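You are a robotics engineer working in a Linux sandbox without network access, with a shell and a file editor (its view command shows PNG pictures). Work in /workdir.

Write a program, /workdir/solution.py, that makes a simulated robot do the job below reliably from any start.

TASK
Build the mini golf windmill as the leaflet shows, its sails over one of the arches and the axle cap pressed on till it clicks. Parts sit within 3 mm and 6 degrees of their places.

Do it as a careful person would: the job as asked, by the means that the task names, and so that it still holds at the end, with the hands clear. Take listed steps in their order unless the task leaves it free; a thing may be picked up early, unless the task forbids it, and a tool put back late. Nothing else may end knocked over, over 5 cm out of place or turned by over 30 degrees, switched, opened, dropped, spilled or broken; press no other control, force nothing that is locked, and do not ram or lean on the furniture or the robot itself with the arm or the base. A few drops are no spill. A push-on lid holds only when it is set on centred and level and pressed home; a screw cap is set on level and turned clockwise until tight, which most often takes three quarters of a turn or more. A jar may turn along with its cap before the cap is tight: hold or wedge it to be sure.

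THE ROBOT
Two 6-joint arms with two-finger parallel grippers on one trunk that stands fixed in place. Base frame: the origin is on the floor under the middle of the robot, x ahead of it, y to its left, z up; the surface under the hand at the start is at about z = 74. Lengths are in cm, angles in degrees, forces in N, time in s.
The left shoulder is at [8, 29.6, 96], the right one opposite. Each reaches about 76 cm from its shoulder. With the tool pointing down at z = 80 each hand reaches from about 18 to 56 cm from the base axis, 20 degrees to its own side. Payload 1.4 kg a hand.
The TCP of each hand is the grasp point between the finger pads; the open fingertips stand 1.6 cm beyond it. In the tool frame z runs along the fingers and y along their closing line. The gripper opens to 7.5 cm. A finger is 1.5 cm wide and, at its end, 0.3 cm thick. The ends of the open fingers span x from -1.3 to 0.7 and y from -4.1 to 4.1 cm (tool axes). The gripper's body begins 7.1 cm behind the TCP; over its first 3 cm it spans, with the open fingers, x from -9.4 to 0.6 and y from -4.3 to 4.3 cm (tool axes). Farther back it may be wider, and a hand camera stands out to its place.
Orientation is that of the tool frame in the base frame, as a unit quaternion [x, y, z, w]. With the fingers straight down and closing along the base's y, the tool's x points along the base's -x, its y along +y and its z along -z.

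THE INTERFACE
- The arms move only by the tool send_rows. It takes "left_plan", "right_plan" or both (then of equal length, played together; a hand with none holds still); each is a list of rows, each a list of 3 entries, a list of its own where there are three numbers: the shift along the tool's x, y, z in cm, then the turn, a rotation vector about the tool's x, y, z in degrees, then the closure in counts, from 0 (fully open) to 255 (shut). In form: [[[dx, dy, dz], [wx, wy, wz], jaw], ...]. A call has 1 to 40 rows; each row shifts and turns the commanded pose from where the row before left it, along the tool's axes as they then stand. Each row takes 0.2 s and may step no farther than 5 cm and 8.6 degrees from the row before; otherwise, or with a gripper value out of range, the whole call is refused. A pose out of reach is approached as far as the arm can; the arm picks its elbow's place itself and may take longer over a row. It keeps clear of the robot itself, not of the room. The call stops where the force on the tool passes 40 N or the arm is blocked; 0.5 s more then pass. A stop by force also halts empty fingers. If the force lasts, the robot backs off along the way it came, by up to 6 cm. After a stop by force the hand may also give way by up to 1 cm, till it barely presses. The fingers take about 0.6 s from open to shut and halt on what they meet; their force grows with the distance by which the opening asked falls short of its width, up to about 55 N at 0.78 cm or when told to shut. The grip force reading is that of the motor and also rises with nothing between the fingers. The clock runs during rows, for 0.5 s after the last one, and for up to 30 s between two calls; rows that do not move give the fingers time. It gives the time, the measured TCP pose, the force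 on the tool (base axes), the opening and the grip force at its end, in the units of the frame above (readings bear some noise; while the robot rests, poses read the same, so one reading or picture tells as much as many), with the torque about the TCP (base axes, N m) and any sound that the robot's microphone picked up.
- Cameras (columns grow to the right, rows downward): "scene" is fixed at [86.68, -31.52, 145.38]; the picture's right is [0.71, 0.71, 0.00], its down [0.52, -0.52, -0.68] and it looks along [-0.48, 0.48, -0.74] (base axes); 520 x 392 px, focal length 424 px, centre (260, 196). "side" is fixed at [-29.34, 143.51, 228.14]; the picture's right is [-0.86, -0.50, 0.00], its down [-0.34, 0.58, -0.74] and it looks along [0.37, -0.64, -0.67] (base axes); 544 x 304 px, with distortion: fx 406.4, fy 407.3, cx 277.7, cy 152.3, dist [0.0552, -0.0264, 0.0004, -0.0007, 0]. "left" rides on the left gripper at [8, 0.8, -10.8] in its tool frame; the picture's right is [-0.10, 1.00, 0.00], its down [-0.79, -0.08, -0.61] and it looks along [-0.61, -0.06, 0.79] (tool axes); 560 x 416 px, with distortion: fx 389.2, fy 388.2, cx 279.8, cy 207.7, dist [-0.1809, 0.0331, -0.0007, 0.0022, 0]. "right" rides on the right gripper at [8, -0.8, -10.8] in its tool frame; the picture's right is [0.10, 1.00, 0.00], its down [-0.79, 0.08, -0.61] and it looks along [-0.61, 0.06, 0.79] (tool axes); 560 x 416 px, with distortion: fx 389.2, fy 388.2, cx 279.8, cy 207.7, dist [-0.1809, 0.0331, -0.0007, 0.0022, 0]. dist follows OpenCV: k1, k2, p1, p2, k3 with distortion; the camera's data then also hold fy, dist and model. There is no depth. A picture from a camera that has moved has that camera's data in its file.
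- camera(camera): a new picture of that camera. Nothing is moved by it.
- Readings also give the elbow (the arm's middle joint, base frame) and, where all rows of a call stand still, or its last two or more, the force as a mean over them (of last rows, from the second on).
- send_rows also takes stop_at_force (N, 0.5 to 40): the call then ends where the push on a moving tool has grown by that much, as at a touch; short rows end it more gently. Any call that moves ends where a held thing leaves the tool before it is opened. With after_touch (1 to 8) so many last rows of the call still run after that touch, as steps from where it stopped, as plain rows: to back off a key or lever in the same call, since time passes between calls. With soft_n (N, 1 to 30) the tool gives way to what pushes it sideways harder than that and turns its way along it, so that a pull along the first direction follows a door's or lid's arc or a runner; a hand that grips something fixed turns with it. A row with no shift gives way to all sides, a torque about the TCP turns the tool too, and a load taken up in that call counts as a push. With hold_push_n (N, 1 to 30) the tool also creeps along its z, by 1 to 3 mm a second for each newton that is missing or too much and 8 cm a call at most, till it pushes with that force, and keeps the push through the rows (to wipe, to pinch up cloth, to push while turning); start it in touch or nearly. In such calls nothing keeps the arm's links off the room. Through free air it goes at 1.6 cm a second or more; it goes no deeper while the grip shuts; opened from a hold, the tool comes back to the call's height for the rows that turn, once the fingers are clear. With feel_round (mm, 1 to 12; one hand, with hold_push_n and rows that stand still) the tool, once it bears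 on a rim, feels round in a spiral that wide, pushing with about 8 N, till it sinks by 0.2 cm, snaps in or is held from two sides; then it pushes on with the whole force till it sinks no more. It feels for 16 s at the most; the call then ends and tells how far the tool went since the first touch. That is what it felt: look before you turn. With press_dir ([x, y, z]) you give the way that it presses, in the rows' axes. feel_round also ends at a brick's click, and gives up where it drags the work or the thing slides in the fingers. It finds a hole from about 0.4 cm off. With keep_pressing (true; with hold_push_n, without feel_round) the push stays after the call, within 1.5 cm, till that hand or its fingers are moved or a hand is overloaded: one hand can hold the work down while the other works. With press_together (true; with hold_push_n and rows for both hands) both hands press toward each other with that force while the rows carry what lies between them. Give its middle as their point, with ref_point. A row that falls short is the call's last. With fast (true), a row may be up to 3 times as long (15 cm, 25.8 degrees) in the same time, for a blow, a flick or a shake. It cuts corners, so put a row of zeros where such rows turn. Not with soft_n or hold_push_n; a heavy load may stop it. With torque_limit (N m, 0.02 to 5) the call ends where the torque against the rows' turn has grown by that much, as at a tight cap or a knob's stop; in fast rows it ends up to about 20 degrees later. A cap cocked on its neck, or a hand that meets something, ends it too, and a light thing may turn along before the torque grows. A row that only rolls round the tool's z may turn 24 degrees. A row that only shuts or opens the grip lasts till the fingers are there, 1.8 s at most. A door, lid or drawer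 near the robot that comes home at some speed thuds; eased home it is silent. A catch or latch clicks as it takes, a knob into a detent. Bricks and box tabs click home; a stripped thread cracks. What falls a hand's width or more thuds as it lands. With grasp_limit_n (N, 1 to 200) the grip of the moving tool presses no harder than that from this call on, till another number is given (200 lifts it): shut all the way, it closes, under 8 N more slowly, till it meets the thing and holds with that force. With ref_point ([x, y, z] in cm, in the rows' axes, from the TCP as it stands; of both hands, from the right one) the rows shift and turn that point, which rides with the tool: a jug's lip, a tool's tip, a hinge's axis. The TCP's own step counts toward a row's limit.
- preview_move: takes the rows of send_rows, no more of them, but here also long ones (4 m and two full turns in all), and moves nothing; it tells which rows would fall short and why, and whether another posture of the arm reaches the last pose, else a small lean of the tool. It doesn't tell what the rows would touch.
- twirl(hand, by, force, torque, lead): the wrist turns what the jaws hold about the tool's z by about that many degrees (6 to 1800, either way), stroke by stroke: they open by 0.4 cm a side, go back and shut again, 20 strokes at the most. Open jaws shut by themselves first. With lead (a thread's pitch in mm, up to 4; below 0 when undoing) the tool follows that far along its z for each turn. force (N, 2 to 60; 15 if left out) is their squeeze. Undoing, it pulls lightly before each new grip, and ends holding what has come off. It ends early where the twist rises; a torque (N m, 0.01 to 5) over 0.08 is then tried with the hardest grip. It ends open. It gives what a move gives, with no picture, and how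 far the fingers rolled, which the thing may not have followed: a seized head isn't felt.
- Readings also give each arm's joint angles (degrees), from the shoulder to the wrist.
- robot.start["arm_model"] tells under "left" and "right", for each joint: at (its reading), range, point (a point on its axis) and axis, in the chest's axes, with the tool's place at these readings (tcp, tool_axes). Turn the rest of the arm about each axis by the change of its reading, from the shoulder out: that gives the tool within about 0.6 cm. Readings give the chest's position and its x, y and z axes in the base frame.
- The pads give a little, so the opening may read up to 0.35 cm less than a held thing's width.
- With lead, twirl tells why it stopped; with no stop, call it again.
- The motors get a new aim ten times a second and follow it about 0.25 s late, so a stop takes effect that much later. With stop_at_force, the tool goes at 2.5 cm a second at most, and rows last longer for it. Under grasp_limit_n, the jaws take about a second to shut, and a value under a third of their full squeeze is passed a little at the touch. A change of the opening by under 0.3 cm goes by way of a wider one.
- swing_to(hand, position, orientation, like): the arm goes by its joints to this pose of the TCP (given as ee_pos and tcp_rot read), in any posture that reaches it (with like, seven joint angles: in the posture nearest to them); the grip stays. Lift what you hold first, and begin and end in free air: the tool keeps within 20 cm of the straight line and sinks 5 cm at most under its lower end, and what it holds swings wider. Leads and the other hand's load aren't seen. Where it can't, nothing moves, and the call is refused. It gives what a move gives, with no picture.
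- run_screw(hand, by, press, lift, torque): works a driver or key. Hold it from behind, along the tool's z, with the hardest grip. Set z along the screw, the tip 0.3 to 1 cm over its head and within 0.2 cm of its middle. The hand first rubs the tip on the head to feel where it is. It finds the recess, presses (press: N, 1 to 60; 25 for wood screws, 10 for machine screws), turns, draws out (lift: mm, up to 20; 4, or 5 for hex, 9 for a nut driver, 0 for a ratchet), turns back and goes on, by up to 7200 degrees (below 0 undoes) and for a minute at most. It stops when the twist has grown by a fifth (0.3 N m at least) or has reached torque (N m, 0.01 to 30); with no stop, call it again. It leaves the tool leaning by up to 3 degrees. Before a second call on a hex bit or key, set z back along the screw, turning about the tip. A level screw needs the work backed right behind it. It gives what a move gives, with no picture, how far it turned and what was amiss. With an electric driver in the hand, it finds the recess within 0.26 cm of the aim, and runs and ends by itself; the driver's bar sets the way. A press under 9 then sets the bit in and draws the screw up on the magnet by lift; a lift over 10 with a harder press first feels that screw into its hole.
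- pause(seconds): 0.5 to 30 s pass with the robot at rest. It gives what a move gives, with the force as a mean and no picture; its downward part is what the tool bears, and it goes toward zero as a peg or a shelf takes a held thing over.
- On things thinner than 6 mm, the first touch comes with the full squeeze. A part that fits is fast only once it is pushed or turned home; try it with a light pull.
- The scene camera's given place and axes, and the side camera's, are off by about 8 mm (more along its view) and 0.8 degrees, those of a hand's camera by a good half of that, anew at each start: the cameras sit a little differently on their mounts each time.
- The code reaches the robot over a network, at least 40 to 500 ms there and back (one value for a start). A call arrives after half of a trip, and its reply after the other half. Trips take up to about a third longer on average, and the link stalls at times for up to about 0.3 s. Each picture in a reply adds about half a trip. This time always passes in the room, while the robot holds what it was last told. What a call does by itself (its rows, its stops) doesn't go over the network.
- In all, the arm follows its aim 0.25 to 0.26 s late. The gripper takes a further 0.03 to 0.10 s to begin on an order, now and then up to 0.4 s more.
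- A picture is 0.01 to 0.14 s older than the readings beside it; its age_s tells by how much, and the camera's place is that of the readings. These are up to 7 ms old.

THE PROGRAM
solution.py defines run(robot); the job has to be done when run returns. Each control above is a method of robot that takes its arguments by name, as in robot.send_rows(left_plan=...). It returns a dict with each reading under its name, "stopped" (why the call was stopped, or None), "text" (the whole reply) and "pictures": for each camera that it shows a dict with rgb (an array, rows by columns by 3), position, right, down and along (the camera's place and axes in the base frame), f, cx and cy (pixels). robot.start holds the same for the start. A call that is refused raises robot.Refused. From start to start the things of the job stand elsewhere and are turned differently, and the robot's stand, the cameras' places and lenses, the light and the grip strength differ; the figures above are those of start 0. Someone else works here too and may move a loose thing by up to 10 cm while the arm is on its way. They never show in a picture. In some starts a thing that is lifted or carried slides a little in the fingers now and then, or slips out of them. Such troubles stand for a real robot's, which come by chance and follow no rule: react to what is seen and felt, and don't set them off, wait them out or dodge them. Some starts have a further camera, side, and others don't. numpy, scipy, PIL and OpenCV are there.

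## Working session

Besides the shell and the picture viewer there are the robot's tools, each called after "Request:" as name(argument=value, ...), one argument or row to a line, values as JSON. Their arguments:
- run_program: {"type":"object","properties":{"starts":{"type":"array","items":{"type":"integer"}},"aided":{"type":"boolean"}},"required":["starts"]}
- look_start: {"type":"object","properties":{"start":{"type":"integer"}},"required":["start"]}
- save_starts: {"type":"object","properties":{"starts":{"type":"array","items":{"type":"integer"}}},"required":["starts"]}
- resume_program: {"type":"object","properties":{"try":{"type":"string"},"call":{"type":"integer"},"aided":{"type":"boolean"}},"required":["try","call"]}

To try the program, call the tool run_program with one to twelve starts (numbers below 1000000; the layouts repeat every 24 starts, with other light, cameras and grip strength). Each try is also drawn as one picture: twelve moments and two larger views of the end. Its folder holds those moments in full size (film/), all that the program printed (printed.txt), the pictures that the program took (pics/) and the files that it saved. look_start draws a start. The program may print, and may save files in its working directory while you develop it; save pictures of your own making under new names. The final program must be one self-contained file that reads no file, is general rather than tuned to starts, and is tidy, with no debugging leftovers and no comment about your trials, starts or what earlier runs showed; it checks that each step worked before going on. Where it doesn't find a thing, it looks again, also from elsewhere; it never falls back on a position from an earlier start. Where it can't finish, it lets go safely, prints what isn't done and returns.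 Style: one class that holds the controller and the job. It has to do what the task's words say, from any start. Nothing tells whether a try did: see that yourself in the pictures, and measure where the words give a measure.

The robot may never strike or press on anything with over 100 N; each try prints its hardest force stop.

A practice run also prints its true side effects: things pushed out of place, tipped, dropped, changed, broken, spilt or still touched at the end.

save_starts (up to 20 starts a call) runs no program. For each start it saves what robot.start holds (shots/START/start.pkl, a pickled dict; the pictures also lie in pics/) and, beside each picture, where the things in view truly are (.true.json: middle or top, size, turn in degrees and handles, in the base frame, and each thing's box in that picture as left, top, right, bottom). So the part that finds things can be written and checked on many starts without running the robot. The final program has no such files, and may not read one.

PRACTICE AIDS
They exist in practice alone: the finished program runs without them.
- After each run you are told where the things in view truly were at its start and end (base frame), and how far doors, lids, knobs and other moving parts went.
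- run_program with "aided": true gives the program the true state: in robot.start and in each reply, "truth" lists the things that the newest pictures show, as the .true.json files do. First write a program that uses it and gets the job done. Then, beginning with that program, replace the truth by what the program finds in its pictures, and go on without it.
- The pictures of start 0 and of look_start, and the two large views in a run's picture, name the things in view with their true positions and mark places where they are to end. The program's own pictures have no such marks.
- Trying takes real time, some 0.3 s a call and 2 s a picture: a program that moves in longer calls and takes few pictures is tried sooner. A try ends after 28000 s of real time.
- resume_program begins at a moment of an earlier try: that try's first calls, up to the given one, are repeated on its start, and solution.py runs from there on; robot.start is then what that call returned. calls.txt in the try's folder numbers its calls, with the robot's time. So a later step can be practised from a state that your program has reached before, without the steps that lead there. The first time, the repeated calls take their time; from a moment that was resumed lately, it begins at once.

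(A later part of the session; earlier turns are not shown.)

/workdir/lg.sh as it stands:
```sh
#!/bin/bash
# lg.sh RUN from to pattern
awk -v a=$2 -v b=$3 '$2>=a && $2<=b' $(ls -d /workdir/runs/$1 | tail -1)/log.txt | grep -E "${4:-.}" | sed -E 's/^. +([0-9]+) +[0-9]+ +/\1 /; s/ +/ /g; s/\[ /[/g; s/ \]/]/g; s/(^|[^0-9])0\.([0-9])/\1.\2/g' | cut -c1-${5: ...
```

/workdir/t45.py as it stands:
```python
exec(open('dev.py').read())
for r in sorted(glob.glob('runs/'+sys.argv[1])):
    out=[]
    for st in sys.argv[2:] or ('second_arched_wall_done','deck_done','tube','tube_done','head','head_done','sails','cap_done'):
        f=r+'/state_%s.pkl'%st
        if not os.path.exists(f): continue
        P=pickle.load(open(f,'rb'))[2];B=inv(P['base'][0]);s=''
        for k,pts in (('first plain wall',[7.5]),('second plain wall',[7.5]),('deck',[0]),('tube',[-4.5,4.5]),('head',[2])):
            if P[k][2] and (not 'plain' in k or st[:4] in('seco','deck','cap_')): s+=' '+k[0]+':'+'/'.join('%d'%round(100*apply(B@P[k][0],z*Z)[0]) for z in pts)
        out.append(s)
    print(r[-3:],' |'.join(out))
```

Request:
run_program(
  starts=[168,169,171,172,174,175,176,178,179,182,183,191],
)

```text
start 168: the program ran to its end; ended at 1061 s after 934 calls; force stops 0; side effects: none; picture: runs/044_start168/film.png
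truly, at the start (base frame, cm): plain mill wall middle [57.0, 32.0, 80.0], turned 0.0 degrees; arched mill wall middle [38.5, 29.0, 78.7], turned -90.0 degrees; plain mill wall middle [57.0, 26.0, 80.0], turned 0.0 degrees; arched mill wall middle [44.5, 29.0, 78.7], turned -90.0 degrees; mill deck middle [58.0, -10.5, 76.0], turned -90.0 degrees; tower tube middle [32.1, 30.2, 78.8], turned -145.0 degrees; mill head middle [39.2, 10.5, 78.9], turned -90.0 degrees; cork spacer middle [29.3, 22.8, 74.8], turned 83.0 degrees; sail cross middle [41.7, -12.0, 75.5], turned -84.0 degrees; yellow axle cap middle [36.2, 0.1, 75.2], turned -117.0 degrees; green long-sleeved shirt middle [48.1, 50.1, 76.6], its own corners (two of the hem, then the upper outer ends) [[43.5, 49.5, 74.3], [43.0, 53.9, 74.1], [50.6, 56.2, 75.6], [56.0, 46.5, 74.4]], the middle of its top edge [51.4, 59.9, 74.2], 17% lying open; windmill work board middle [49.0, 9.0, 75.5], turned -90.0 degrees; red t-shirt middle [45.2, -33.0, 76.2], its own corners (two of the hem, then the upper outer ends) [[40.1, -35.3, 74.3], [45.6, -32.4, 74.2], [48.4, -39.2, 74.1], [40.8, -21.5, 74.1]], the middle of its top edge [49.7, -29.5, 74.2], 22% lying open; windmill base middle [55.5, 9.0, 75.5], turned -90.0 degrees
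truly, at the end (base frame, cm): plain mill wall middle [55.6, 12.8, 80.2], turned 0.0 degrees; arched mill wall middle [52.4, 9.0, 80.1], turned -90.0 degrees; plain mill wall middle [55.6, 5.2, 80.2], turned 0.0 degrees; arched mill wall middle [58.7, 9.0, 80.1], turned -90.0 degrees; mill deck middle [55.6, 8.9, 85.3], turned -90.0 degrees; tower tube middle [55.7, 9.0, 89.0], turned 173.0 degrees; mill head middle [53.4, 9.1, 95.3], turned -93.0 degrees; cork spacer middle [52.4, 9.1, 95.4], turned 87.0 degrees; sail cross middle [50.7, 9.2, 95.4], turned 86.0 degrees; yellow axle cap middle [49.0, 9.3, 95.5], turned 87.0 degrees; red t-shirt middle [45.2, -33.0, 76.2], its own corners (two of the hem, then the upper outer ends) [[40.1, -35.3, 74.3], [45.6, -32.4, 74.2], [48.4, -39.2, 74.1], [40.8, -21.5, 74.1]], the middle of its top edge [49.7, -29.5, 74.2], 22% lying open; green long-sleeved shirt middle [48.1, 50.1, 76.6], its own corners (two of the hem, then the upper outer ends) [[43.5, 49.5, 74.3], [43.0, 53.9, 74.1], [50.6, 56.2, 75.6], [56.0, 46.5, 74.4]], the middle of its top edge [51.4, 59.9, 74.2], 17% lying open; windmill work board middle [49.0, 9.0, 75.5], turned -90.0 degrees; windmill base middle [55.5, 9.0, 75.5], turned -90.0 degrees; folded t-shirt middle [71.1, -30.0, 77.1], turned -89.0 degrees; folded t-shirt middle [71.0, -30.8, 75.0], turned -91.0 degrees
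FOUND first arched wall [9.63 0.02 2.43] [ 0.01 -0.    1.  ] False 
SKEW -0.9
SOUND heard: snap
SKEW 3.4
The windmill is built.
t 1060.5 cpu 71

start 169: the program ran to its end; ended at 1261 s after 1018 calls; force stops 0; side effects: none; picture: runs/044_start169/film.png
truly, at the start (base frame, cm): plain mill wall middle [47.0, 12.0, 80.0], turned 0.0 degrees; arched mill wall middle [28.5, 9.0, 78.7], turned -90.0 degrees; plain mill wall middle [47.0, 6.0, 80.0], turned 0.0 degrees; arched mill wall middle [34.5, 9.0, 78.7], turned -90.0 degrees; mill deck middle [48.0, -30.5, 76.0], turned -90.0 degrees; tower tube middle [31.4, -2.3, 79.1], turned 89.0 degrees; mill head middle [29.2, -9.5, 78.9], turned -90.0 degrees; cork spacer middle [32.1, -17.8, 75.4], turned 10.0 degrees; sail cross middle [32.5, -30.0, 75.5], turned -90.0 degrees; yellow axle cap middle [24.2, -4.1, 75.2], turned 98.0 degrees; windmill base middle [45.5, -11.0, 75.5], turned -90.0 degrees; windmill work board middle [39.0, -11.0, 75.5], turned -90.0 degrees; green long-sleeved shirt middle [38.1, 30.1, 76.6], its own corners (two of the hem, then the upper outer ends) [[33.5, 29.5, 74.3], [33.0, 33.9, 74.1], [40.6, 36.2, 75.6], [46.0, 26.5, 74.4]], the middle of its top edge [41.4, 39.9, 74.2], 17% lying open; red t-shirt middle [35.2, -53.0, 76.2], its own corners (two of the hem, then the upper outer ends) [[30.1, -55.4, 74.3], [35.6, -52.4, 74.2], [38.4, -59.2, 74.1], [30.8, -41.5, 74.1]], the middle of its top edge [39.7, -49.5, 74.2], 22% lying open; windmill leaflet middle [68.6, -15.5, 87.3], turned -99.0 degrees; folded t-shirt middle [61.1, -50.0, 77.1], turned -89.0 degrees
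truly, at the end (base frame, cm): plain mill wall middle [45.6, -7.2, 80.2], turned 0.0 degrees; arched mill wall middle [42.4, -11.0, 80.1], turned -90.0 degrees; plain mill wall middle [45.6, -14.8, 80.2], turned 0.0 degrees; arched mill wall middle [48.8, -11.0, 80.1], turned -90.0 degrees; mill deck middle [45.7, -11.0, 85.3], turned -90.0 degrees; tower tube middle [45.7, -11.0, 89.0], turned 29.0 degrees; mill head middle [43.5, -11.0, 95.3], turned -91.0 degrees; cork spacer middle [42.5, -10.9, 95.4], turned -91.0 degrees; sail cross middle [40.8, -10.9, 95.4], turned 89.0 degrees; yellow axle cap middle [39.0, -10.9, 95.5], turned 89.0 degrees; green long-sleeved shirt middle [38.1, 30.1, 76.6], its own corners (two of the hem, then the upper outer ends) [[33.5, 29.5, 74.3], [33.0, 33.9, 74.1], [40.6, 36.2, 75.6], [46.0, 26.5, 74.4]], the middle of its top edge [41.4, 39.9, 74.2], 17% lying open; red t-shirt middle [35.2, -53.0, 76.2], its own corners (two of the hem, then the upper outer ends) [[30.1, -55.4, 74.3], [35.6, -52.4, 74.2], [38.4, -59.2, 74.1], [30.8, -41.5, 74.1]], the middle of its top edge [39.7, -49.5, 74.2], 22% lying open; windmill base middle [45.5, -11.0, 75.5], turned -90.0 degrees; folded t-shirt middle [61.1, -50.0, 77.1], turned -89.0 degrees; folded t-shirt middle [61.0, -50.9, 75.0], turned -91.0 degrees; windmill work board middle [39.0, -11.0, 75.5], turned -90.0 degrees
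RETRY first plain wall 1.1 [1.13 0.18 0.5 ]
RETRY first plain wall 1.1 [1.1  0.24 0.54]
RETRY spacer 4.6 [4.48 0.1  1.81]
FOUND spacer [ 2.56  0.1  21.45] [ 0.85  0.52 -0.01] True 
Setback: the spacer doesn't sit as it should
FOUND spacer [ 2.54  0.12 21.47] [ 0.85  0.53 -0.02] True 
SOUND heard: snap
SKEW 0.9
The windmill is built.
t 1261.3 cpu 83

start 171: the program ran to its end; ended at 1217 s after 1088 calls; force stops 0; side effects: none; picture: runs/044_start171/film.png
truly, at the start (base frame, cm): plain mill wall middle [52.0, 27.0, 80.0], turned 0.0 degrees; arched mill wall middle [33.5, 24.0, 78.7], turned -90.0 degrees; plain mill wall middle [52.0, 21.0, 80.0], turned 0.0 degrees; arched mill wall middle [39.5, 24.0, 78.7], turned -90.0 degrees; mill deck middle [53.0, -15.5, 76.0], turned -90.0 degrees; tower tube middle [32.9, 37.5, 78.5], turned 59.0 degrees; mill head middle [34.2, 5.5, 78.9], turned -90.0 degrees; cork spacer middle [25.6, -2.3, 74.8], turned 162.0 degrees; sail cross middle [33.2, -16.8, 75.5], turned -2.0 degrees; yellow axle cap middle [35.1, 12.5, 75.2], turned 2.0 degrees; green long-sleeved shirt middle [43.1, 45.1, 76.6], its own corners (two of the hem, then the upper outer ends) [[38.5, 44.5, 74.3], [38.0, 48.9, 74.1], [45.6, 51.2, 75.6], [51.0, 41.5, 74.4]], the middle of its top edge [46.4, 54.9, 74.2], 17% lying open; windmill base middle [50.5, 4.0, 75.5], turned -90.0 degrees; red t-shirt middle [40.2, -38.0, 76.2], its own corners (two of the hem, then the upper outer ends) [[35.1, -40.4, 74.3], [40.6, -37.4, 74.2], [43.4, -44.2, 74.1], [35.8, -26.5, 74.1]], the middle of its top edge [44.7, -34.5, 74.2], 22% lying open; windmill work board middle [44.0, 4.0, 75.5], turned -90.0 degrees; windmill leaflet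 middle [71.6, -0.8, 87.3], turned -93.0 degrees
truly, at the end (base frame, cm): plain mill wall middle [50.6, 7.8, 80.2], turned 0.0 degrees; arched mill wall middle [47.3, 4.0, 80.1], turned -90.0 degrees; plain mill wall middle [50.6, 0.2, 80.2], turned 0.0 degrees; arched mill wall middle [53.7, 4.0, 80.1], turned -90.0 degrees; mill deck middle [50.6, 3.9, 85.3], turned -90.0 degrees; tower tube middle [50.7, 3.9, 89.0], turned -62.0 degrees; mill head middle [48.5, 3.9, 95.3], turned -90.0 degrees; cork spacer middle [47.5, 3.9, 95.4], turned 90.0 degrees; sail cross middle [45.7, 3.9, 95.4], turned -90.0 degrees; yellow axle cap middle [44.0, 3.9, 95.5], turned 90.0 degrees; red t-shirt middle [40.2, -38.0, 76.2], its own corners (two of the hem, then the upper outer ends) [[35.1, -40.4, 74.3], [40.6, -37.4, 74.2], [43.4, -44.2, 74.1], [35.8, -26.5, 74.1]], the middle of its top edge [44.7, -34.5, 74.2], 22% lying open; green long-sleeved shirt middle [43.1, 45.1, 76.6], its own corners (two of the hem, then the upper outer ends) [[38.5, 44.5, 74.3], [38.0, 48.9, 74.1], [45.6, 51.2, 75.6], [51.0, 41.5, 74.4]], the middle of its top edge [46.4, 54.9, 74.2], 17% lying open; windmill work board middle [44.0, 4.0, 75.5], turned -90.0 degrees; folded t-shirt middle [66.1, -35.0, 77.1], turned -89.0 degrees; folded t-shirt middle [66.0, -35.9, 75.0], turned -91.0 degrees; windmill base middle [50.5, 4.0, 75.5], turned -90.0 degrees
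RETRY second plain wall 1.1 [1.07 0.32 0.28]
SOUND the left forearm leant on something, up to 4 N
SOUND the left forearm leant on something, up to 4 N
SOUND the left forearm leant on something, up to 4 N
SOUND left hand out of reach, approached as far as the arm can: row 1 (row 1: the arm would meet the other arm; short by 0.3 cm and 0.0 degrees)
SOUND the left forearm leant on something, up to 4 N
SOUND left hand out of reach, approached as far as the arm can: row 1 (row 1: the arm would meet the other arm; short by 0.3 cm and 0.0 degrees)
FOUND first arched wall [ 9.71 -0.01  2.43] [ 0.01 -0.    1.  ] False 
Setback: the fingers met something on their way to the second arched wall
FOUND second arched wall [-10.51  20.02   1.  ] [0. 0. 1.] True 
Setback: the fingers met something on their way to the second arched wall
SKEW -0.0
FOUND second arched wall [-10.48  20.02   1.02] [ 0.01 -0.    1.  ] True 
Setback: the left arm fell short
FOUND second arched wall [-10.52  20.01   1.01] [0. 0. 1.] True 
SOUND heard: snap
SKEW 0.2
The windmill is built.
t 1217.4 cpu 82

start 172: the program ran to its end; ended at 972 s after 957 calls; force stops 0; side effects: none; picture: runs/044_start172/film.png
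truly, at the start (base frame, cm): plain mill wall middle [57.0, 27.0, 80.0], turned 0.0 degrees; arched mill wall middle [38.5, 24.0, 78.7], turned -90.0 degrees; plain mill wall middle [57.0, 21.0, 80.0], turned 0.0 degrees; arched mill wall middle [44.5, 24.0, 78.7], turned -90.0 degrees; mill deck middle [58.0, -15.5, 76.0], turned -90.0 degrees; tower tube middle [40.5, 13.5, 79.1], turned -90.0 degrees; mill head middle [39.2, 5.5, 78.9], turned -90.0 degrees; cork spacer middle [33.6, -2.1, 75.3], turned -39.0 degrees; sail cross middle [42.5, -15.0, 75.5], turned -90.0 degrees; yellow axle cap middle [34.4, 19.2, 75.2], turned -161.0 degrees; green long-sleeved shirt middle [48.1, 45.1, 76.6], its own corners (two of the hem, then the upper outer ends) [[43.5, 44.5, 74.3], [43.0, 48.9, 74.1], [50.6, 51.2, 75.6], [56.0, 41.5, 74.4]], the middle of its top edge [51.4, 54.9, 74.2], 17% lying open; windmill work board middle [49.0, 4.0, 75.5], turned -90.0 degrees; windmill base middle [55.5, 4.0, 75.5], turned -90.0 degrees; red t-shirt middle [45.2, -38.0, 76.2], its own corners (two of the hem, then the upper outer ends) [[40.1, -40.4, 74.3], [45.6, -37.4, 74.2], [48.4, -44.2, 74.1], [40.8, -26.5, 74.1]], the middle of its top edge [49.7, -34.5, 74.2], 22% lying open
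truly, at the end (base frame, cm): plain mill wall middle [55.6, 7.8, 80.2], turned 0.0 degrees; arched mill wall middle [52.4, 4.0, 80.1], turned -90.0 degrees; plain mill wall middle [55.6, 0.2, 80.2], turned 0.0 degrees; arched mill wall middle [58.7, 4.0, 80.1], turned -90.0 degrees; mill deck middle [55.6, 4.1, 85.3], turned -90.0 degrees; tower tube middle [55.6, 4.1, 89.0], turned -39.0 degrees; mill head middle [53.3, 4.1, 95.3], turned -90.0 degrees; cork spacer middle [52.2, 4.2, 95.4], turned -90.0 degrees; sail cross middle [50.5, 4.2, 95.4], turned 90.0 degrees; yellow axle cap middle [48.9, 4.1, 95.5], turned 90.0 degrees; red t-shirt middle [45.2, -38.0, 76.2], its own corners (two of the hem, then the upper outer ends) [[40.1, -40.4, 74.3], [45.6, -37.4, 74.2], [48.4, -44.2, 74.1], [40.8, -26.5, 74.1]], the middle of its top edge [49.7, -34.5, 74.2], 22% lying open; green long-sleeved shirt middle [48.1, 45.1, 76.6], its own corners (two of the hem, then the upper outer ends) [[43.5, 44.5, 74.3], [43.0, 48.9, 74.1], [50.6, 51.2, 75.6], [56.0, 41.5, 74.4]], the middle of its top edge [51.4, 54.9, 74.2], 17% lying open; windmill work board middle [49.0, 4.0, 75.5], turned -90.0 degrees; folded t-shirt middle [71.1, -35.0, 77.1], turned -89.0 degrees; folded t-shirt middle [71.0, -35.9, 75.0], turned -91.0 degrees
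RETRY first plain wall 1.1 [1.1  0.16 0.48]
FOUND first arched wall [ 9.76 -0.    2.44] [ 0.01 -0.    1.  ] False 
SOUND heard: snap
SKEW -0.0
The windmill is built.
t 972.0 cpu 73

start 174: the program ran to its end; ended at 1019 s after 956 calls; force stops 0; side effects: none; picture: runs/044_start174/film.png
truly, at the start (base frame, cm): plain mill wall middle [47.0, 27.0, 80.0], turned 0.0 degrees; arched mill wall middle [28.5, 24.0, 78.7], turned -90.0 degrees; plain mill wall middle [47.0, 21.0, 80.0], turned 0.0 degrees; arched mill wall middle [34.5, 24.0, 78.7], turned -90.0 degrees; mill deck middle [48.0, -15.5, 76.0], turned -90.0 degrees; tower tube middle [53.6, 33.3, 78.8], turned 33.0 degrees; mill head middle [29.2, 5.5, 78.9], turned -90.0 degrees; cork spacer middle [21.0, -7.8, 74.8], turned 16.0 degrees; sail cross middle [32.5, -15.0, 75.5], turned -90.0 degrees; yellow axle cap middle [21.9, -0.6, 74.6], turned -153.0 degrees; green long-sleeved shirt middle [38.1, 45.1, 76.6], its own corners (two of the hem, then the upper outer ends) [[33.5, 44.5, 74.3], [33.0, 48.9, 74.1], [40.6, 51.2, 75.6], [46.0, 41.5, 74.4]], the middle of its top edge [41.4, 54.9, 74.2], 17% lying open; windmill work board middle [39.0, 4.0, 75.5], turned -90.0 degrees; windmill base middle [45.5, 4.0, 75.5], turned -90.0 degrees; red t-shirt middle [35.2, -38.0, 76.2], its own corners (two of the hem, then the upper outer ends) [[30.1, -40.4, 74.3], [35.6, -37.4, 74.2], [38.4, -44.2, 74.1], [30.8, -26.5, 74.1]], the middle of its top edge [39.7, -34.5, 74.2], 22% lying open; windmill leaflet middle [66.3, 1.8, 87.3], turned -88.0 degrees
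truly, at the end (base frame, cm): plain mill wall middle [45.5, 7.8, 80.2], turned 0.0 degrees; arched mill wall middle [42.3, 4.0, 80.1], turned -90.0 degrees; plain mill wall middle [45.5, 0.2, 80.2], turned 0.0 degrees; arched mill wall middle [48.7, 4.0, 80.1], turned -90.0 degrees; mill deck middle [45.6, 3.9, 85.3], turned -90.0 degrees; tower tube middle [45.6, 4.0, 89.0], turned -25.0 degrees; mill head middle [43.3, 4.0, 95.3], turned -91.0 degrees; cork spacer middle [42.3, 4.0, 95.4], turned 89.0 degrees; sail cross middle [40.6, 4.0, 95.4], turned 89.0 degrees; yellow axle cap middle [38.8, 4.0, 95.5], turned -91.0 degrees; red t-shirt middle [35.2, -38.0, 76.2], its own corners (two of the hem, then the upper outer ends) [[30.1, -40.4, 74.3], [35.6, -37.4, 74.2], [38.4, -44.2, 74.1], [30.8, -26.5, 74.1]], the middle of its top edge [39.7, -34.5, 74.2], 22% lying open; green long-sleeved shirt middle [38.1, 45.1, 76.6], its own corners (two of the hem, then the upper outer ends) [[33.5, 44.5, 74.3], [33.0, 48.9, 74.1], [40.6, 51.2, 75.6], [46.0, 41.5, 74.4]], the middle of its top edge [41.4, 54.9, 74.2], 17% lying open; folded t-shirt middle [61.1, -35.0, 77.1], turned -89.0 degrees; folded t-shirt middle [61.0, -35.9, 75.0], turned -91.0 degrees; windmill work board middle [39.0, 4.0, 75.5], turned -90.0 degrees; windmill base middle [45.5, 4.0, 75.5], turned -90.0 degrees
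RETRY deck 1.2 [1.3  0.14 0.52]
SOUND heard: snap
SKEW 1.0
The windmill is built.
t 1019.3 cpu 68

start 175: the program ran to its end; ended at 1009 s after 956 calls; force stops 0; side effects: none; picture: runs/044_start175/film.png
truly, at the start (base frame, cm): plain mill wall middle [57.0, 17.0, 80.0], turned 0.0 degrees; arched mill wall middle [38.5, 14.0, 78.7], turned -90.0 degrees; plain mill wall middle [57.0, 11.0, 80.0], turned 0.0 degrees; arched mill wall middle [44.5, 14.0, 78.7], turned -90.0 degrees; mill deck middle [58.0, -25.5, 76.0], turned -90.0 degrees; tower tube middle [37.0, -10.7, 79.1], turned 2.0 degrees; mill head middle [39.2, -4.5, 78.9], turned -90.0 degrees; cork spacer middle [43.8, -11.5, 75.4], turned -161.0 degrees; sail cross middle [42.5, -25.0, 75.5], turned -90.0 degrees; yellow axle cap middle [31.6, -29.7, 74.6], turned -83.0 degrees; windmill work board middle [49.0, -6.0, 75.5], turned -90.0 degrees; windmill base middle [55.5, -6.0, 75.5], turned -90.0 degrees; green long-sleeved shirt middle [48.1, 35.1, 76.6], its own corners (two of the hem, then the upper outer ends) [[43.5, 34.5, 74.3], [43.0, 38.9, 74.1], [50.6, 41.2, 75.6], [56.0, 31.5, 74.4]], the middle of its top edge [51.4, 44.9, 74.2], 17% lying open; red t-shirt middle [45.2, -48.0, 76.2], its own corners (two of the hem, then the upper outer ends) [[40.1, -50.4, 74.3], [45.6, -47.4, 74.2], [48.4, -54.2, 74.1], [40.8, -36.5, 74.1]], the middle of its top edge [49.7, -44.5, 74.2], 22% lying open
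truly, at the end (base frame, cm): plain mill wall middle [55.5, -2.2, 80.2], turned 0.0 degrees; arched mill wall middle [52.3, -6.0, 80.1], turned -90.0 degrees; plain mill wall middle [55.5, -9.8, 80.2], turned 0.0 degrees; arched mill wall middle [58.7, -6.0, 80.1], turned -90.0 degrees; mill deck middle [55.5, -6.0, 85.3], turned -90.0 degrees; tower tube middle [55.6, -6.0, 89.0], turned -58.0 degrees; mill head middle [53.3, -6.0, 95.3], turned -90.0 degrees; cork spacer middle [52.3, -6.0, 95.4], turned -90.0 degrees; sail cross middle [50.6, -6.0, 95.4], turned 90.0 degrees; yellow axle cap middle [48.9, -6.0, 95.5], turned -90.0 degrees; green long-sleeved shirt middle [48.1, 35.1, 76.6], its own corners (two of the hem, then the upper outer ends) [[43.5, 34.5, 74.3], [43.0, 38.9, 74.1], [50.6, 41.2, 75.6], [56.0, 31.5, 74.4]], the middle of its top edge [51.4, 44.9, 74.2], 17% lying open; red t-shirt middle [45.2, -48.0, 76.2], its own corners (two of the hem, then the upper outer ends) [[40.1, -50.4, 74.3], [45.6, -47.4, 74.2], [48.4, -54.2, 74.1], [40.8, -36.5, 74.1]], the middle of its top edge [49.7, -44.5, 74.2], 22% lying open; windmill base middle [55.5, -6.0, 75.5], turned -90.0 degrees; folded t-shirt middle [71.1, -45.0, 77.1], turned -89.0 degrees
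RETRY first plain wall 1.1 [1.09 0.56 1.51]
SOUND heard: snap
SKEW 0.1
The windmill is built.
t 1008.6 cpu 70

start 176: the program ran to its end; ended at 1075 s after 1070 calls; force stops 0; side effects: none; picture: runs/044_start176/film.png
truly, at the start (base frame, cm): plain mill wall middle [52.0, 17.0, 80.0], turned 0.0 degrees; arched mill wall middle [33.5, 14.0, 78.7], turned -90.0 degrees; plain mill wall middle [52.0, 11.0, 80.0], turned 0.0 degrees; arched mill wall middle [39.5, 14.0, 78.7], turned -90.0 degrees; mill deck middle [53.3, -26.3, 76.0], turned 83.0 degrees; tower tube middle [36.6, -11.8, 79.1], turned 153.0 degrees; mill head middle [34.2, -4.5, 78.9], turned -90.0 degrees; cork spacer middle [26.0, -1.6, 74.8], turned -92.0 degrees; sail cross middle [37.5, -25.0, 75.5], turned -90.0 degrees; yellow axle cap middle [25.6, 6.8, 74.6], turned -1.0 degrees; windmill work board middle [44.0, -6.0, 75.5], turned -90.0 degrees; windmill base middle [50.5, -6.0, 75.5], turned -90.0 degrees; green long-sleeved shirt middle [43.1, 35.1, 76.6], its own corners (two of the hem, then the upper outer ends) [[38.5, 34.5, 74.3], [38.0, 38.9, 74.1], [45.6, 41.2, 75.6], [51.0, 31.5, 74.4]], the middle of its top edge [46.4, 44.9, 74.2], 17% lying open; red t-shirt middle [40.2, -48.0, 76.2], its own corners (two of the hem, then the upper outer ends) [[35.1, -50.4, 74.3], [40.6, -47.4, 74.2], [43.4, -54.2, 74.1], [35.8, -36.5, 74.1]], the middle of its top edge [44.7, -44.5, 74.2], 22% lying open
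truly, at the end (base frame, cm): plain mill wall middle [50.6, -2.2, 80.2], turned 0.0 degrees; arched mill wall middle [47.4, -6.0, 80.1], turned -90.0 degrees; plain mill wall middle [50.6, -9.8, 80.2], turned 0.0 degrees; arched mill wall middle [53.8, -6.0, 80.1], turned -90.0 degrees; mill deck middle [50.7, -6.0, 85.3], turned 90.0 degrees; tower tube middle [50.7, -6.0, 89.0], turned 95.0 degrees; mill head middle [48.4, -6.0, 95.3], turned -90.0 degrees; cork spacer middle [47.4, -5.9, 95.4], turned -90.0 degrees; sail cross middle [45.7, -5.9, 95.4], turned -90.0 degrees; yellow axle cap middle [44.0, -5.9, 95.5], turned 90.0 degrees; green long-sleeved shirt middle [43.1, 35.1, 76.6], its own corners (two of the hem, then the upper outer ends) [[38.5, 34.5, 74.3], [38.0, 38.9, 74.1], [45.6, 41.2, 75.6], [51.0, 31.5, 74.4]], the middle of its top edge [46.4, 44.9, 74.2], 17% lying open; red t-shirt middle [40.2, -48.0, 76.2], its own corners (two of the hem, then the upper outer ends) [[35.1, -50.4, 74.3], [40.6, -47.4, 74.2], [43.4, -54.2, 74.1], [35.8, -36.5, 74.1]], the middle of its top edge [44.7, -44.5, 74.2], 22% lying open; folded t-shirt middle [66.1, -45.0, 77.1], turned -89.0 degrees; folded t-shirt middle [66.0, -45.9, 75.0], turned -91.0 degrees; windmill base middle [50.5, -6.0, 75.5], turned -90.0 degrees
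RETRY first plain wall 1.1 [1.33 0.26 0.63]
RETRY first plain wall 1.1 [1.45 0.33 0.9 ]
RETRY first plain wall 1.1 [1.21 0.39 0.86]
RETRY first plain wall 1.1 [1.31 0.42 0.79]
RETRY second plain wall 1.1 [1.07 0.15 0.83]
SOUND heard: snap
SKEW 0.5
The windmill is built.
t 1074.8 cpu 72

start 178: the program ran to its end; ended at 1186 s after 914 calls; force stops 0; side effects: none; picture: runs/044_start178/film.png
truly, at the start (base frame, cm): plain mill wall middle [52.0, 22.0, 80.0], turned 0.0 degrees; arched mill wall middle [33.5, 19.0, 78.7], turned -90.0 degrees; plain mill wall middle [52.0, 16.0, 80.0], turned 0.0 degrees; arched mill wall middle [39.5, 19.0, 78.7], turned -90.0 degrees; mill deck middle [53.0, -20.5, 76.0], turned -90.0 degrees; tower tube middle [33.9, 7.1, 79.1], turned 162.0 degrees; mill head middle [34.2, 0.5, 78.9], turned -90.0 degrees; cork spacer middle [32.5, -6.0, 75.4], turned -90.0 degrees; sail cross middle [37.5, -20.0, 75.5], turned -90.0 degrees; yellow axle cap middle [27.1, 7.2, 74.6], turned -91.0 degrees; green long-sleeved shirt middle [43.1, 40.1, 76.6], its own corners (two of the hem, then the upper outer ends) [[38.5, 39.5, 74.3], [38.0, 43.9, 74.1], [45.6, 46.2, 75.6], [51.0, 36.5, 74.4]], the middle of its top edge [46.4, 49.9, 74.2], 17% lying open; windmill work board middle [44.0, -1.0, 75.5], turned -90.0 degrees; windmill base middle [50.5, -1.0, 75.5], turned -90.0 degrees; red t-shirt middle [40.2, -43.0, 76.2], its own corners (two of the hem, then the upper outer ends) [[35.1, -45.4, 74.3], [40.6, -42.4, 74.2], [43.4, -49.2, 74.1], [35.8, -31.5, 74.1]], the middle of its top edge [44.7, -39.5, 74.2], 22% lying open; windmill leaflet middle [72.3, -3.9, 87.3], turned -92.0 degrees
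truly, at the end (base frame, cm): plain mill wall middle [50.6, 2.8, 80.2], turned 0.0 degrees; arched mill wall middle [47.4, -1.0, 80.1], turned -90.0 degrees; plain mill wall middle [50.6, -4.8, 80.2], turned 0.0 degrees; arched mill wall middle [53.8, -1.0, 80.1], turned -90.0 degrees; mill deck middle [50.7, -0.9, 85.3], turned -90.0 degrees; tower tube middle [50.7, -0.9, 89.0], turned 101.0 degrees; mill head middle [48.5, -0.8, 95.3], turned -91.0 degrees; cork spacer middle [47.5, -0.8, 95.4], turned 89.0 degrees; sail cross middle [45.7, -0.8, 95.4], turned 89.0 degrees; yellow axle cap middle [44.0, -0.8, 95.5], turned -91.0 degrees; green long-sleeved shirt middle [43.1, 40.1, 76.6], its own corners (two of the hem, then the upper outer ends) [[38.5, 39.5, 74.3], [38.0, 43.9, 74.1], [45.6, 46.2, 75.6], [51.0, 36.5, 74.4]], the middle of its top edge [46.4, 49.9, 74.2], 17% lying open; red t-shirt middle [40.2, -43.0, 76.2], its own corners (two of the hem, then the upper outer ends) [[35.1, -45.4, 74.3], [40.6, -42.4, 74.2], [43.4, -49.2, 74.1], [35.8, -31.5, 74.1]], the middle of its top edge [44.7, -39.5, 74.2], 22% lying open; folded t-shirt middle [66.1, -40.0, 77.1], turned -89.0 degrees; folded t-shirt middle [66.0, -40.9, 75.0], turned -91.0 degrees; windmill work board middle [44.0, -1.0, 75.5], turned -90.0 degrees
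Setback: the sails hasn't gone onto the axle
SOUND heard: snap
SKEW 0.9
The windmill is built.
t 1186.2 cpu 68

start 179: the program ran to its end; ended at 1006 s after 909 calls; force stops 0; side effects: none; picture: runs/044_start179/film.png
truly, at the start (base frame, cm): plain mill wall middle [47.0, 12.0, 80.0], turned 0.0 degrees; arched mill wall middle [28.5, 9.0, 78.7], turned -90.0 degrees; plain mill wall middle [47.0, 6.0, 80.0], turned 0.0 degrees; arched mill wall middle [34.5, 9.0, 78.7], turned -90.0 degrees; mill deck middle [48.0, -30.5, 76.0], turned -90.0 degrees; tower tube middle [52.1, 23.8, 76.2], turned 172.0 degrees; mill head middle [29.2, -9.5, 78.9], turned -90.0 degrees; cork spacer middle [27.9, 19.6, 74.8], turned 14.0 degrees; sail cross middle [32.5, -30.0, 75.5], turned -90.0 degrees; yellow axle cap middle [27.8, -1.8, 75.2], turned 121.0 degrees; green long-sleeved shirt middle [38.1, 30.1, 76.6], its own corners (two of the hem, then the upper outer ends) [[33.5, 29.5, 74.3], [33.0, 33.9, 74.1], [40.6, 36.2, 75.6], [46.0, 26.5, 74.4]], the middle of its top edge [41.4, 39.9, 74.2], 17% lying open; windmill base middle [45.5, -11.0, 75.5], turned -90.0 degrees; windmill work board middle [39.0, -11.0, 75.5], turned -90.0 degrees; red t-shirt middle [35.2, -53.0, 76.2], its own corners (two of the hem, then the upper outer ends) [[30.1, -55.4, 74.3], [35.6, -52.4, 74.2], [38.4, -59.2, 74.1], [30.8, -41.5, 74.1]], the middle of its top edge [39.7, -49.5, 74.2], 22% lying open; windmill leaflet middle [67.3, -14.8, 87.3], turned -96.0 degrees; folded t-shirt middle [61.1, -50.0, 77.1], turned -89.0 degrees
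truly, at the end (base frame, cm): plain mill wall middle [45.6, -7.2, 80.2], turned 0.0 degrees; arched mill wall middle [42.3, -11.0, 80.1], turned -90.0 degrees; plain mill wall middle [45.6, -14.8, 80.2], turned 0.0 degrees; arched mill wall middle [48.7, -11.0, 80.1], turned -90.0 degrees; mill deck middle [45.5, -11.1, 85.3], turned -90.0 degrees; tower tube middle [45.6, -11.1, 89.0], turned -60.0 degrees; mill head middle [43.3, -11.1, 95.3], turned -89.0 degrees; cork spacer middle [42.3, -11.1, 95.4], turned -89.0 degrees; sail cross middle [40.6, -11.2, 95.4], turned -89.0 degrees; yellow axle cap middle [38.9, -11.2, 95.5], turned 91.0 degrees; green long-sleeved shirt middle [38.1, 30.1, 76.6], its own corners (two of the hem, then the upper outer ends) [[33.5, 29.5, 74.3], [33.0, 33.9, 74.1], [40.6, 36.2, 75.6], [46.0, 26.5, 74.4]], the middle of its top edge [41.4, 39.9, 74.2], 17% lying open; red t-shirt middle [35.2, -53.0, 76.2], its own corners (two of the hem, then the upper outer ends) [[30.1, -55.4, 74.3], [35.6, -52.4, 74.2], [38.4, -59.2, 74.1], [30.8, -41.5, 74.1]], the middle of its top edge [39.7, -49.5, 74.2], 22% lying open; windmill base middle [45.5, -11.0, 75.5], turned -90.0 degrees; folded t-shirt middle [61.1, -50.0, 77.1], turned -89.0 degrees; folded t-shirt middle [61.0, -50.9, 75.0], turned -91.0 degrees; windmill work board middle [39.0, -11.0, 75.5], turned -90.0 degrees
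RETRY cap 1.0 [0.71 0.06 1.16]
SOUND heard: snap
SKEW -0.5
The windmill is built.
t 1005.9 cpu 80

start 182: the program ran to its end; ended at 1175 s after 954 calls; force stops 0; side effects: none; picture: runs/044_start182/film.png
truly, at the start (base frame, cm): plain mill wall middle [47.0, 17.0, 80.0], turned 0.0 degrees; arched mill wall middle [28.5, 14.0, 78.7], turned -90.0 degrees; plain mill wall middle [47.0, 11.0, 80.0], turned 0.0 degrees; arched mill wall middle [34.5, 14.0, 78.7], turned -90.0 degrees; mill deck middle [48.0, -25.5, 76.0], turned -90.0 degrees; tower tube middle [30.5, 3.5, 79.1], turned -90.0 degrees; mill head middle [29.2, -4.5, 78.9], turned -90.0 degrees; cork spacer middle [20.7, -4.1, 74.8], turned 171.0 degrees; sail cross middle [32.5, -25.0, 75.5], turned -90.0 degrees; yellow axle cap middle [21.5, 2.5, 74.6], turned -154.0 degrees; green long-sleeved shirt middle [38.1, 35.1, 76.6], its own corners (two of the hem, then the upper outer ends) [[33.5, 34.5, 74.3], [33.0, 38.9, 74.1], [40.6, 41.2, 75.6], [46.0, 31.5, 74.4]], the middle of its top edge [41.4, 44.9, 74.2], 17% lying open; windmill base middle [45.5, -6.0, 75.5], turned -90.0 degrees; windmill work board middle [39.0, -6.0, 75.5], turned -90.0 degrees; red t-shirt middle [35.2, -48.0, 76.2], its own corners (two of the hem, then the upper outer ends) [[30.1, -50.4, 74.3], [35.6, -47.4, 74.2], [38.4, -54.2, 74.1], [30.8, -36.5, 74.1]], the middle of its top edge [39.7, -44.5, 74.2], 22% lying open
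truly, at the end (base frame, cm): plain mill wall middle [45.6, -2.2, 80.2], turned 0.0 degrees; arched mill wall middle [42.3, -6.0, 80.1], turned -90.0 degrees; plain mill wall middle [45.5, -9.8, 80.2], turned 0.0 degrees; arched mill wall middle [48.7, -6.0, 80.1], turned -90.0 degrees; mill deck middle [45.6, -6.0, 85.3], turned -90.0 degrees; tower tube middle [45.5, -6.0, 89.0], turned -148.0 degrees; mill head middle [43.2, -6.0, 95.3], turned -90.0 degrees; cork spacer middle [42.2, -6.0, 95.4], turned -90.0 degrees; sail cross middle [40.4, -6.0, 95.4], turned 90.0 degrees; yellow axle cap middle [38.7, -6.0, 95.5], turned -90.0 degrees; green long-sleeved shirt middle [38.1, 35.1, 76.6], its own corners (two of the hem, then the upper outer ends) [[33.5, 34.5, 74.3], [33.0, 38.9, 74.1], [40.6, 41.2, 75.6], [46.0, 31.5, 74.4]], the middle of its top edge [41.4, 44.9, 74.2], 17% lying open; red t-shirt middle [35.2, -48.0, 76.2], its own corners (two of the hem, then the upper outer ends) [[30.1, -50.4, 74.3], [35.6, -47.4, 74.2], [38.4, -54.2, 74.1], [30.8, -36.5, 74.1]], the middle of its top edge [39.7, -44.5, 74.2], 22% lying open; folded t-shirt middle [61.1, -45.0, 77.1], turned -89.0 degrees; folded t-shirt middle [61.0, -45.9, 75.0], turned -91.0 degrees; windmill base middle [45.5, -6.0, 75.5], turned -90.0 degrees; windmill work board middle [39.0, -6.0, 75.5], turned -90.0 degrees
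RETRY second plain wall 1.1 [1.1  0.31 0.68]
Setback: no hand can take the cap to its place
FOUND cap [-17.56   8.54  -0.02] [-0. -0.  1.] True 
RETRY cap 1.0 [0.75 0.11 0.73]
SOUND heard: snap
SKEW -0.0
The windmill is built.
t 1175.2 cpu 76

start 183: the program ran to its end; ended at 1096 s after 1054 calls; force stops 0; side effects: none; picture: runs/044_start183/film.png
truly, at the start (base frame, cm): plain mill wall middle [52.0, 12.0, 80.0], turned 0.0 degrees; arched mill wall middle [33.5, 9.0, 78.7], turned -90.0 degrees; plain mill wall middle [52.0, 6.0, 80.0], turned 0.0 degrees; arched mill wall middle [39.5, 9.0, 78.7], turned -90.0 degrees; mill deck middle [53.0, -30.5, 76.0], turned -90.0 degrees; tower tube middle [29.4, -2.9, 79.1], turned 179.0 degrees; mill head middle [34.2, -9.5, 78.9], turned -90.0 degrees; cork spacer middle [36.3, -17.6, 75.4], turned 50.0 degrees; sail cross middle [37.5, -30.0, 75.5], turned -90.0 degrees; yellow axle cap middle [40.8, -3.2, 75.2], turned 94.0 degrees; windmill work board middle [44.0, -11.0, 75.5], turned -90.0 degrees; windmill base middle [50.5, -11.0, 75.5], turned -90.0 degrees; green long-sleeved shirt middle [43.1, 30.1, 76.6], its own corners (two of the hem, then the upper outer ends) [[38.5, 29.5, 74.3], [38.0, 33.9, 74.1], [45.6, 36.2, 75.6], [51.0, 26.5, 74.4]], the middle of its top edge [46.4, 39.9, 74.2], 17% lying open; red t-shirt middle [40.2, -53.0, 76.2], its own corners (two of the hem, then the upper outer ends) [[35.1, -55.4, 74.3], [40.6, -52.4, 74.2], [43.4, -59.2, 74.1], [35.8, -41.5, 74.1]], the middle of its top edge [44.7, -49.5, 74.2], 22% lying open
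truly, at the end (base frame, cm): plain mill wall middle [50.6, -7.2, 80.2], turned 0.0 degrees; arched mill wall middle [47.3, -11.0, 80.1], turned -90.0 degrees; plain mill wall middle [50.6, -14.8, 80.2], turned 0.0 degrees; arched mill wall middle [53.7, -11.0, 80.1], turned -90.0 degrees; mill deck middle [50.6, -11.0, 85.3], turned -90.0 degrees; tower tube middle [50.7, -11.0, 89.0], turned 91.0 degrees; mill head middle [48.5, -11.0, 95.3], turned -90.0 degrees; cork spacer middle [47.4, -11.0, 95.4], turned 90.0 degrees; sail cross middle [45.7, -11.0, 95.4], turned -90.0 degrees; yellow axle cap middle [44.0, -11.0, 95.5], turned 90.0 degrees; green long-sleeved shirt middle [43.1, 30.1, 76.6], its own corners (two of the hem, then the upper outer ends) [[38.5, 29.5, 74.3], [38.0, 33.9, 74.1], [45.6, 36.2, 75.6], [51.0, 26.5, 74.4]], the middle of its top edge [46.4, 39.9, 74.2], 17% lying open; red t-shirt middle [40.2, -53.0, 76.2], its own corners (two of the hem, then the upper outer ends) [[35.1, -55.4, 74.3], [40.6, -52.4, 74.2], [43.4, -59.2, 74.1], [35.8, -41.5, 74.1]], the middle of its top edge [44.7, -49.5, 74.2], 22% lying open; windmill base middle [50.5, -11.0, 75.5], turned -90.0 degrees; windmill work board middle [44.0, -11.0, 75.5], turned -90.0 degrees; folded t-shirt middle [66.1, -50.0, 77.1], turned -89.0 degrees; folded t-shirt middle [66.0, -50.9, 75.0], turned -91.0 degrees
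RETRY first arched wall 3.75 [3.85 0.26 1.44]
RETRY sails 3.0 [3.2  0.49 3.59]
RETRY sails 3.0 [3.09 0.39 4.32]
RETRY sails 3.0 [3.18 0.43 4.44]
SOUND heard: snap
SKEW 0.4
The windmill is built.
t 1095.5 cpu 74

start 191: the program ran to its end; ended at 1146 s after 1056 calls; force stops 0; side effects: none; picture: runs/044_start191/film.png
truly, at the start (base frame, cm): plain mill wall middle [52.0, 32.0, 80.0], turned 0.0 degrees; arched mill wall middle [33.5, 29.0, 78.7], turned -90.0 degrees; plain mill wall middle [52.0, 26.0, 80.0], turned 0.0 degrees; arched mill wall middle [39.5, 29.0, 78.7], turned -90.0 degrees; mill deck middle [53.0, -10.5, 76.0], turned -90.0 degrees; tower tube middle [26.6, 20.1, 78.8], turned 129.0 degrees; mill head middle [34.2, 10.5, 78.9], turned -90.0 degrees; cork spacer middle [26.7, 0.4, 74.8], turned 134.0 degrees; sail cross middle [37.5, -10.0, 75.5], turned -90.0 degrees; yellow axle cap middle [26.3, 27.8, 74.6], turned -1.0 degrees; windmill work board middle [44.0, 9.0, 75.5], turned -90.0 degrees; windmill base middle [50.5, 9.0, 75.5], turned -90.0 degrees; red t-shirt middle [40.2, -33.0, 76.2], its own corners (two of the hem, then the upper outer ends) [[35.1, -35.4, 74.3], [40.6, -32.4, 74.2], [43.4, -39.2, 74.1], [35.8, -21.5, 74.1]], the middle of its top edge [44.7, -29.5, 74.2], 22% lying open; green long-sleeved shirt middle [43.1, 50.1, 76.6], its own corners (two of the hem, then the upper outer ends) [[38.5, 49.5, 74.3], [38.0, 53.9, 74.1], [45.6, 56.2, 75.6], [51.0, 46.5, 74.4]], the middle of its top edge [46.4, 59.9, 74.2], 17% lying open; windmill leaflet middle [72.8, 5.3, 87.3], turned -90.0 degrees
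truly, at the end (base frame, cm): plain mill wall middle [50.7, 12.8, 80.2], turned 0.0 degrees; arched mill wall middle [47.4, 9.0, 80.1], turned -90.0 degrees; plain mill wall middle [50.6, 5.2, 80.2], turned 0.0 degrees; arched mill wall middle [53.8, 9.0, 80.1], turned -90.0 degrees; mill deck middle [50.7, 9.0, 85.3], turned -90.0 degrees; tower tube middle [50.8, 9.0, 89.0], turned 85.0 degrees; mill head middle [48.5, 9.0, 95.3], turned -89.0 degrees; cork spacer middle [47.5, 8.9, 95.4], turned 91.0 degrees; sail cross middle [45.8, 8.9, 95.4], turned 91.0 degrees; yellow axle cap middle [44.1, 8.9, 95.5], turned 91.0 degrees; red t-shirt middle [40.2, -33.0, 76.2], its own corners (two of the hem, then the upper outer ends) [[35.1, -35.4, 74.3], [40.6, -32.4, 74.2], [43.4, -39.2, 74.1], [35.8, -21.5, 74.1]], the middle of its top edge [44.7, -29.5, 74.2], 22% lying open; green long-sleeved shirt middle [43.1, 50.1, 76.6], its own corners (two of the hem, then the upper outer ends) [[38.5, 49.5, 74.3], [38.0, 53.9, 74.1], [45.6, 56.2, 75.6], [51.0, 46.5, 74.4]], the middle of its top edge [46.4, 59.9, 74.2], 17% lying open; windmill work board middle [44.0, 9.0, 75.5], turned -90.0 degrees; folded t-shirt middle [66.1, -30.0, 77.1], turned -89.0 degrees; windmill base middle [50.6, 9.0, 75.5], turned -90.0 degrees; folded t-shirt middle [66.0, -30.9, 75.0], turned -91.0 degrees
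RETRY first arched wall 3.75 [3.58 0.16 0.67]
RETRY first arched wall 3.75 [3.65 0.04 1.33]
RETRY first arched wall 3.75 [3.74 0.43 1.24]
FOUND first arched wall [ 9.77 -0.07  2.43] [-0.01 -0.01  1.  ] True 
SOUND heard: snap
SKEW -0.6
The windmill is built.
t 1146.3 cpu 72
```

```bash
cd /workdir; n=$(grep -m1 "leant" runs/044_start171/log.txt | awk '{print $2}'); echo $n; grep STATE runs/044_start171/log.txt | head -9 | cut -c14-70; ./lg.sh 044_start171 $((n-75)) $((n+12)) 'travel|observer|SOUND|end first|PREVIEW|BARRED' 170;  ./lg.sh 044_start171 $((n-3)) $((n+6)) 'creep' 170; python3 t45.py '044*' head_done spacer_done sails sails_done cap cap_done
```

```text
341
STATE first plain wall call 71 t 112.1
STATE first plain wall done call 119 t 149.9
STATE second plain wall call 146 t 187.0
STATE second plain wall again call 181 t 216.8
STATE second plain wall done call 233 t 258.2
STATE first arched wall call 257 t 298.7
STATE first arched wall done call 372 t 402.7
STATE trouble 379 call 379 t 423.3
STATE trouble 399 call 399 t 456.3
341 SOUND the left forearm leant on something, up to 4 N
342 SOUND the left forearm leant on something, up to 4 N
343 SOUND the left forearm leant on something, up to 4 N
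344 SOUND left hand out of reach, approached as far as the arm can: row 1 (row 1: the arm would meet the other arm; short by .3 cm and .0 degrees)
344 SOUND the left forearm leant on something, up to 4 N
345 SOUND left hand out of reach, approached as far as the arm can: row 1 (row 1: the arm would meet the other arm; short by .3 cm and .0 degrees)
347 BARRED first arched wall [1.15 .13 .41]
339 creep [-.01 -.03 -3.26 -.32 -.11 -.04] lag [.3 -.15 -.1 -.42 -.83 -.46] [-1.6 .9 -.3]
340 creep [.05 -.03 -2.57 -.39 -.19 -.01] lag [.32 -.15 -.22 -.49 -.86 -.39] [.6 -.6 .3]
341 creep [-0. -.17 -1.65 -.29 .21 -.1] lag [.23 -.27 .07 -.55 -.55 -.48] [4.4 -.2 .7]
342 creep [.03 -.03 -1.36 -.14 .34 .2] lag [.25 -.18 -.06 -.4 -.44 -.23] [2.6 -.4 -.1]
343 creep [.05 -.12 -1.16 -.22 .35 .02] lag [.27 -.27 -.2 -.54 -.31 -.33] [3.9 -1.6 1.5]
344 creep [.05 -.12 -1.14 -.22 .35 .02] lag [.28 -.31 -.48 -.64 -.2 -.36] [3.1 -.9 -.2]
345 creep [.05 -.12 -1.14 -.22 .35 .02] lag [.3 -.35 -.78 -.73 -.09 -.38] [1.9 -.2 .1]
346 creep [.05 -.12 -1.14 -.22 .35 .02] lag [.31 -.38 -1.08 -.83 .02 -.4] [1.8 -1.2 .8]
347 creep [.05 -.12 -1.14 -.22 .35 .02] lag [.33 -.42 -1.38 -.93 .13 -.43] [2.1 -.9 1.4]
168  d:15 t:13/17 h:16 | d:16 t:14/25 h:29 | d:7 t:7/17 h:18 | d:10 t:10/26 h:25 | d:16 t:17/31 h:31 | f:36 s:22 d:33 t:37/39 h:42
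169  d:12 t:14/16 h:14 | d:15 t:21/31 h:36 | d:18 t:18/31 h:33 | d:18 t:21/36 h:41 | d:25 t:25/41 h:44 | f:-5 s:13 d:14 t:25/41 h:45
171  d:-3 t:0/6 h:15 | d:0 t:1/14 h:15 | d:0 t:-1/11 h:11 | d:-2 t:4/13 h:15 | d:3 t:4/15 h:16 | f:2 s:-1 d:-1 t:11/25 h:29
172  d:5 t:2/5 h:12 | d:42 t:38/39 h:35 | d:42 t:41/39 h:37 | d:41 t:42/39 h:44 | d:25 t:24/20 h:20 | f:24 s:13 d:22 t:24/26 h:26
174  d:6 t:9/14 h:16 | d:5 t:9/20 h:20 | d:6 t:6/16 h:15 | d:7 t:11/19 h:18 | d:6 t:6/16 h:17 | f:-5 s:-20 d:3 t:7/15 h:11
175  d:-1 t:1/8 h:7 | d:1 t:1/14 h:19 | d:-3 t:-2/11 h:12 | d:1 t:1/10 h:13 | d:2 t:2/11 h:11 | f:8 s:5 d:4 t:8/22 h:24
176  d:0 t:0/7 h:14 | d:-6 t:-8/6 h:6 | d:-2 t:-4/8 h:7 | d:-5 t:-7/16 h:19 | d:16 t:12/36 h:37 | f:29 s:1 d:14 t:22/35 h:39
178  d:10 t:10/11 h:9 | d:11 t:11/23 h:27 | d:12 t:11/24 h:24 | d:13 t:11/37 h:29 | d:12 t:8/28 h:28 | f:11 s:3 d:13 t:19/28 h:34
179  d:-2 t:1/5 h:10 | d:6 t:5/20 h:13 | d:5 t:3/12 h:10 | d:-1 t:0/4 h:10 | d:1 t:-1/3 h:4 | f:4 s:31 d:2 t:10/26 h:29
182  d:4 t:5/7 h:9 | d:8 t:1/9 h:9 | d:8 t:5/11 h:9 | d:1 t:5/15 h:13 | f:3 s:-4 d:1 t:6/9 h:5
183  d:5 t:6/13 h:10 | d:6 t:7/19 h:22 | d:7 t:7/20 h:20 | d:7 t:17/29 h:29 | d:-4 t:1/14 h:15 | f:-3 s:8 d:10 t:18/28 h:33
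191  d:-7 t:-8/-8 h:2 | d:-3 t:-6/4 h:7 | d:-4 t:-6/2 h:1 | d:25 t:26/29 h:26 | d:26 t:25/28 h:26 | f:21 s:6 d:17 t:26/38 h:45
```

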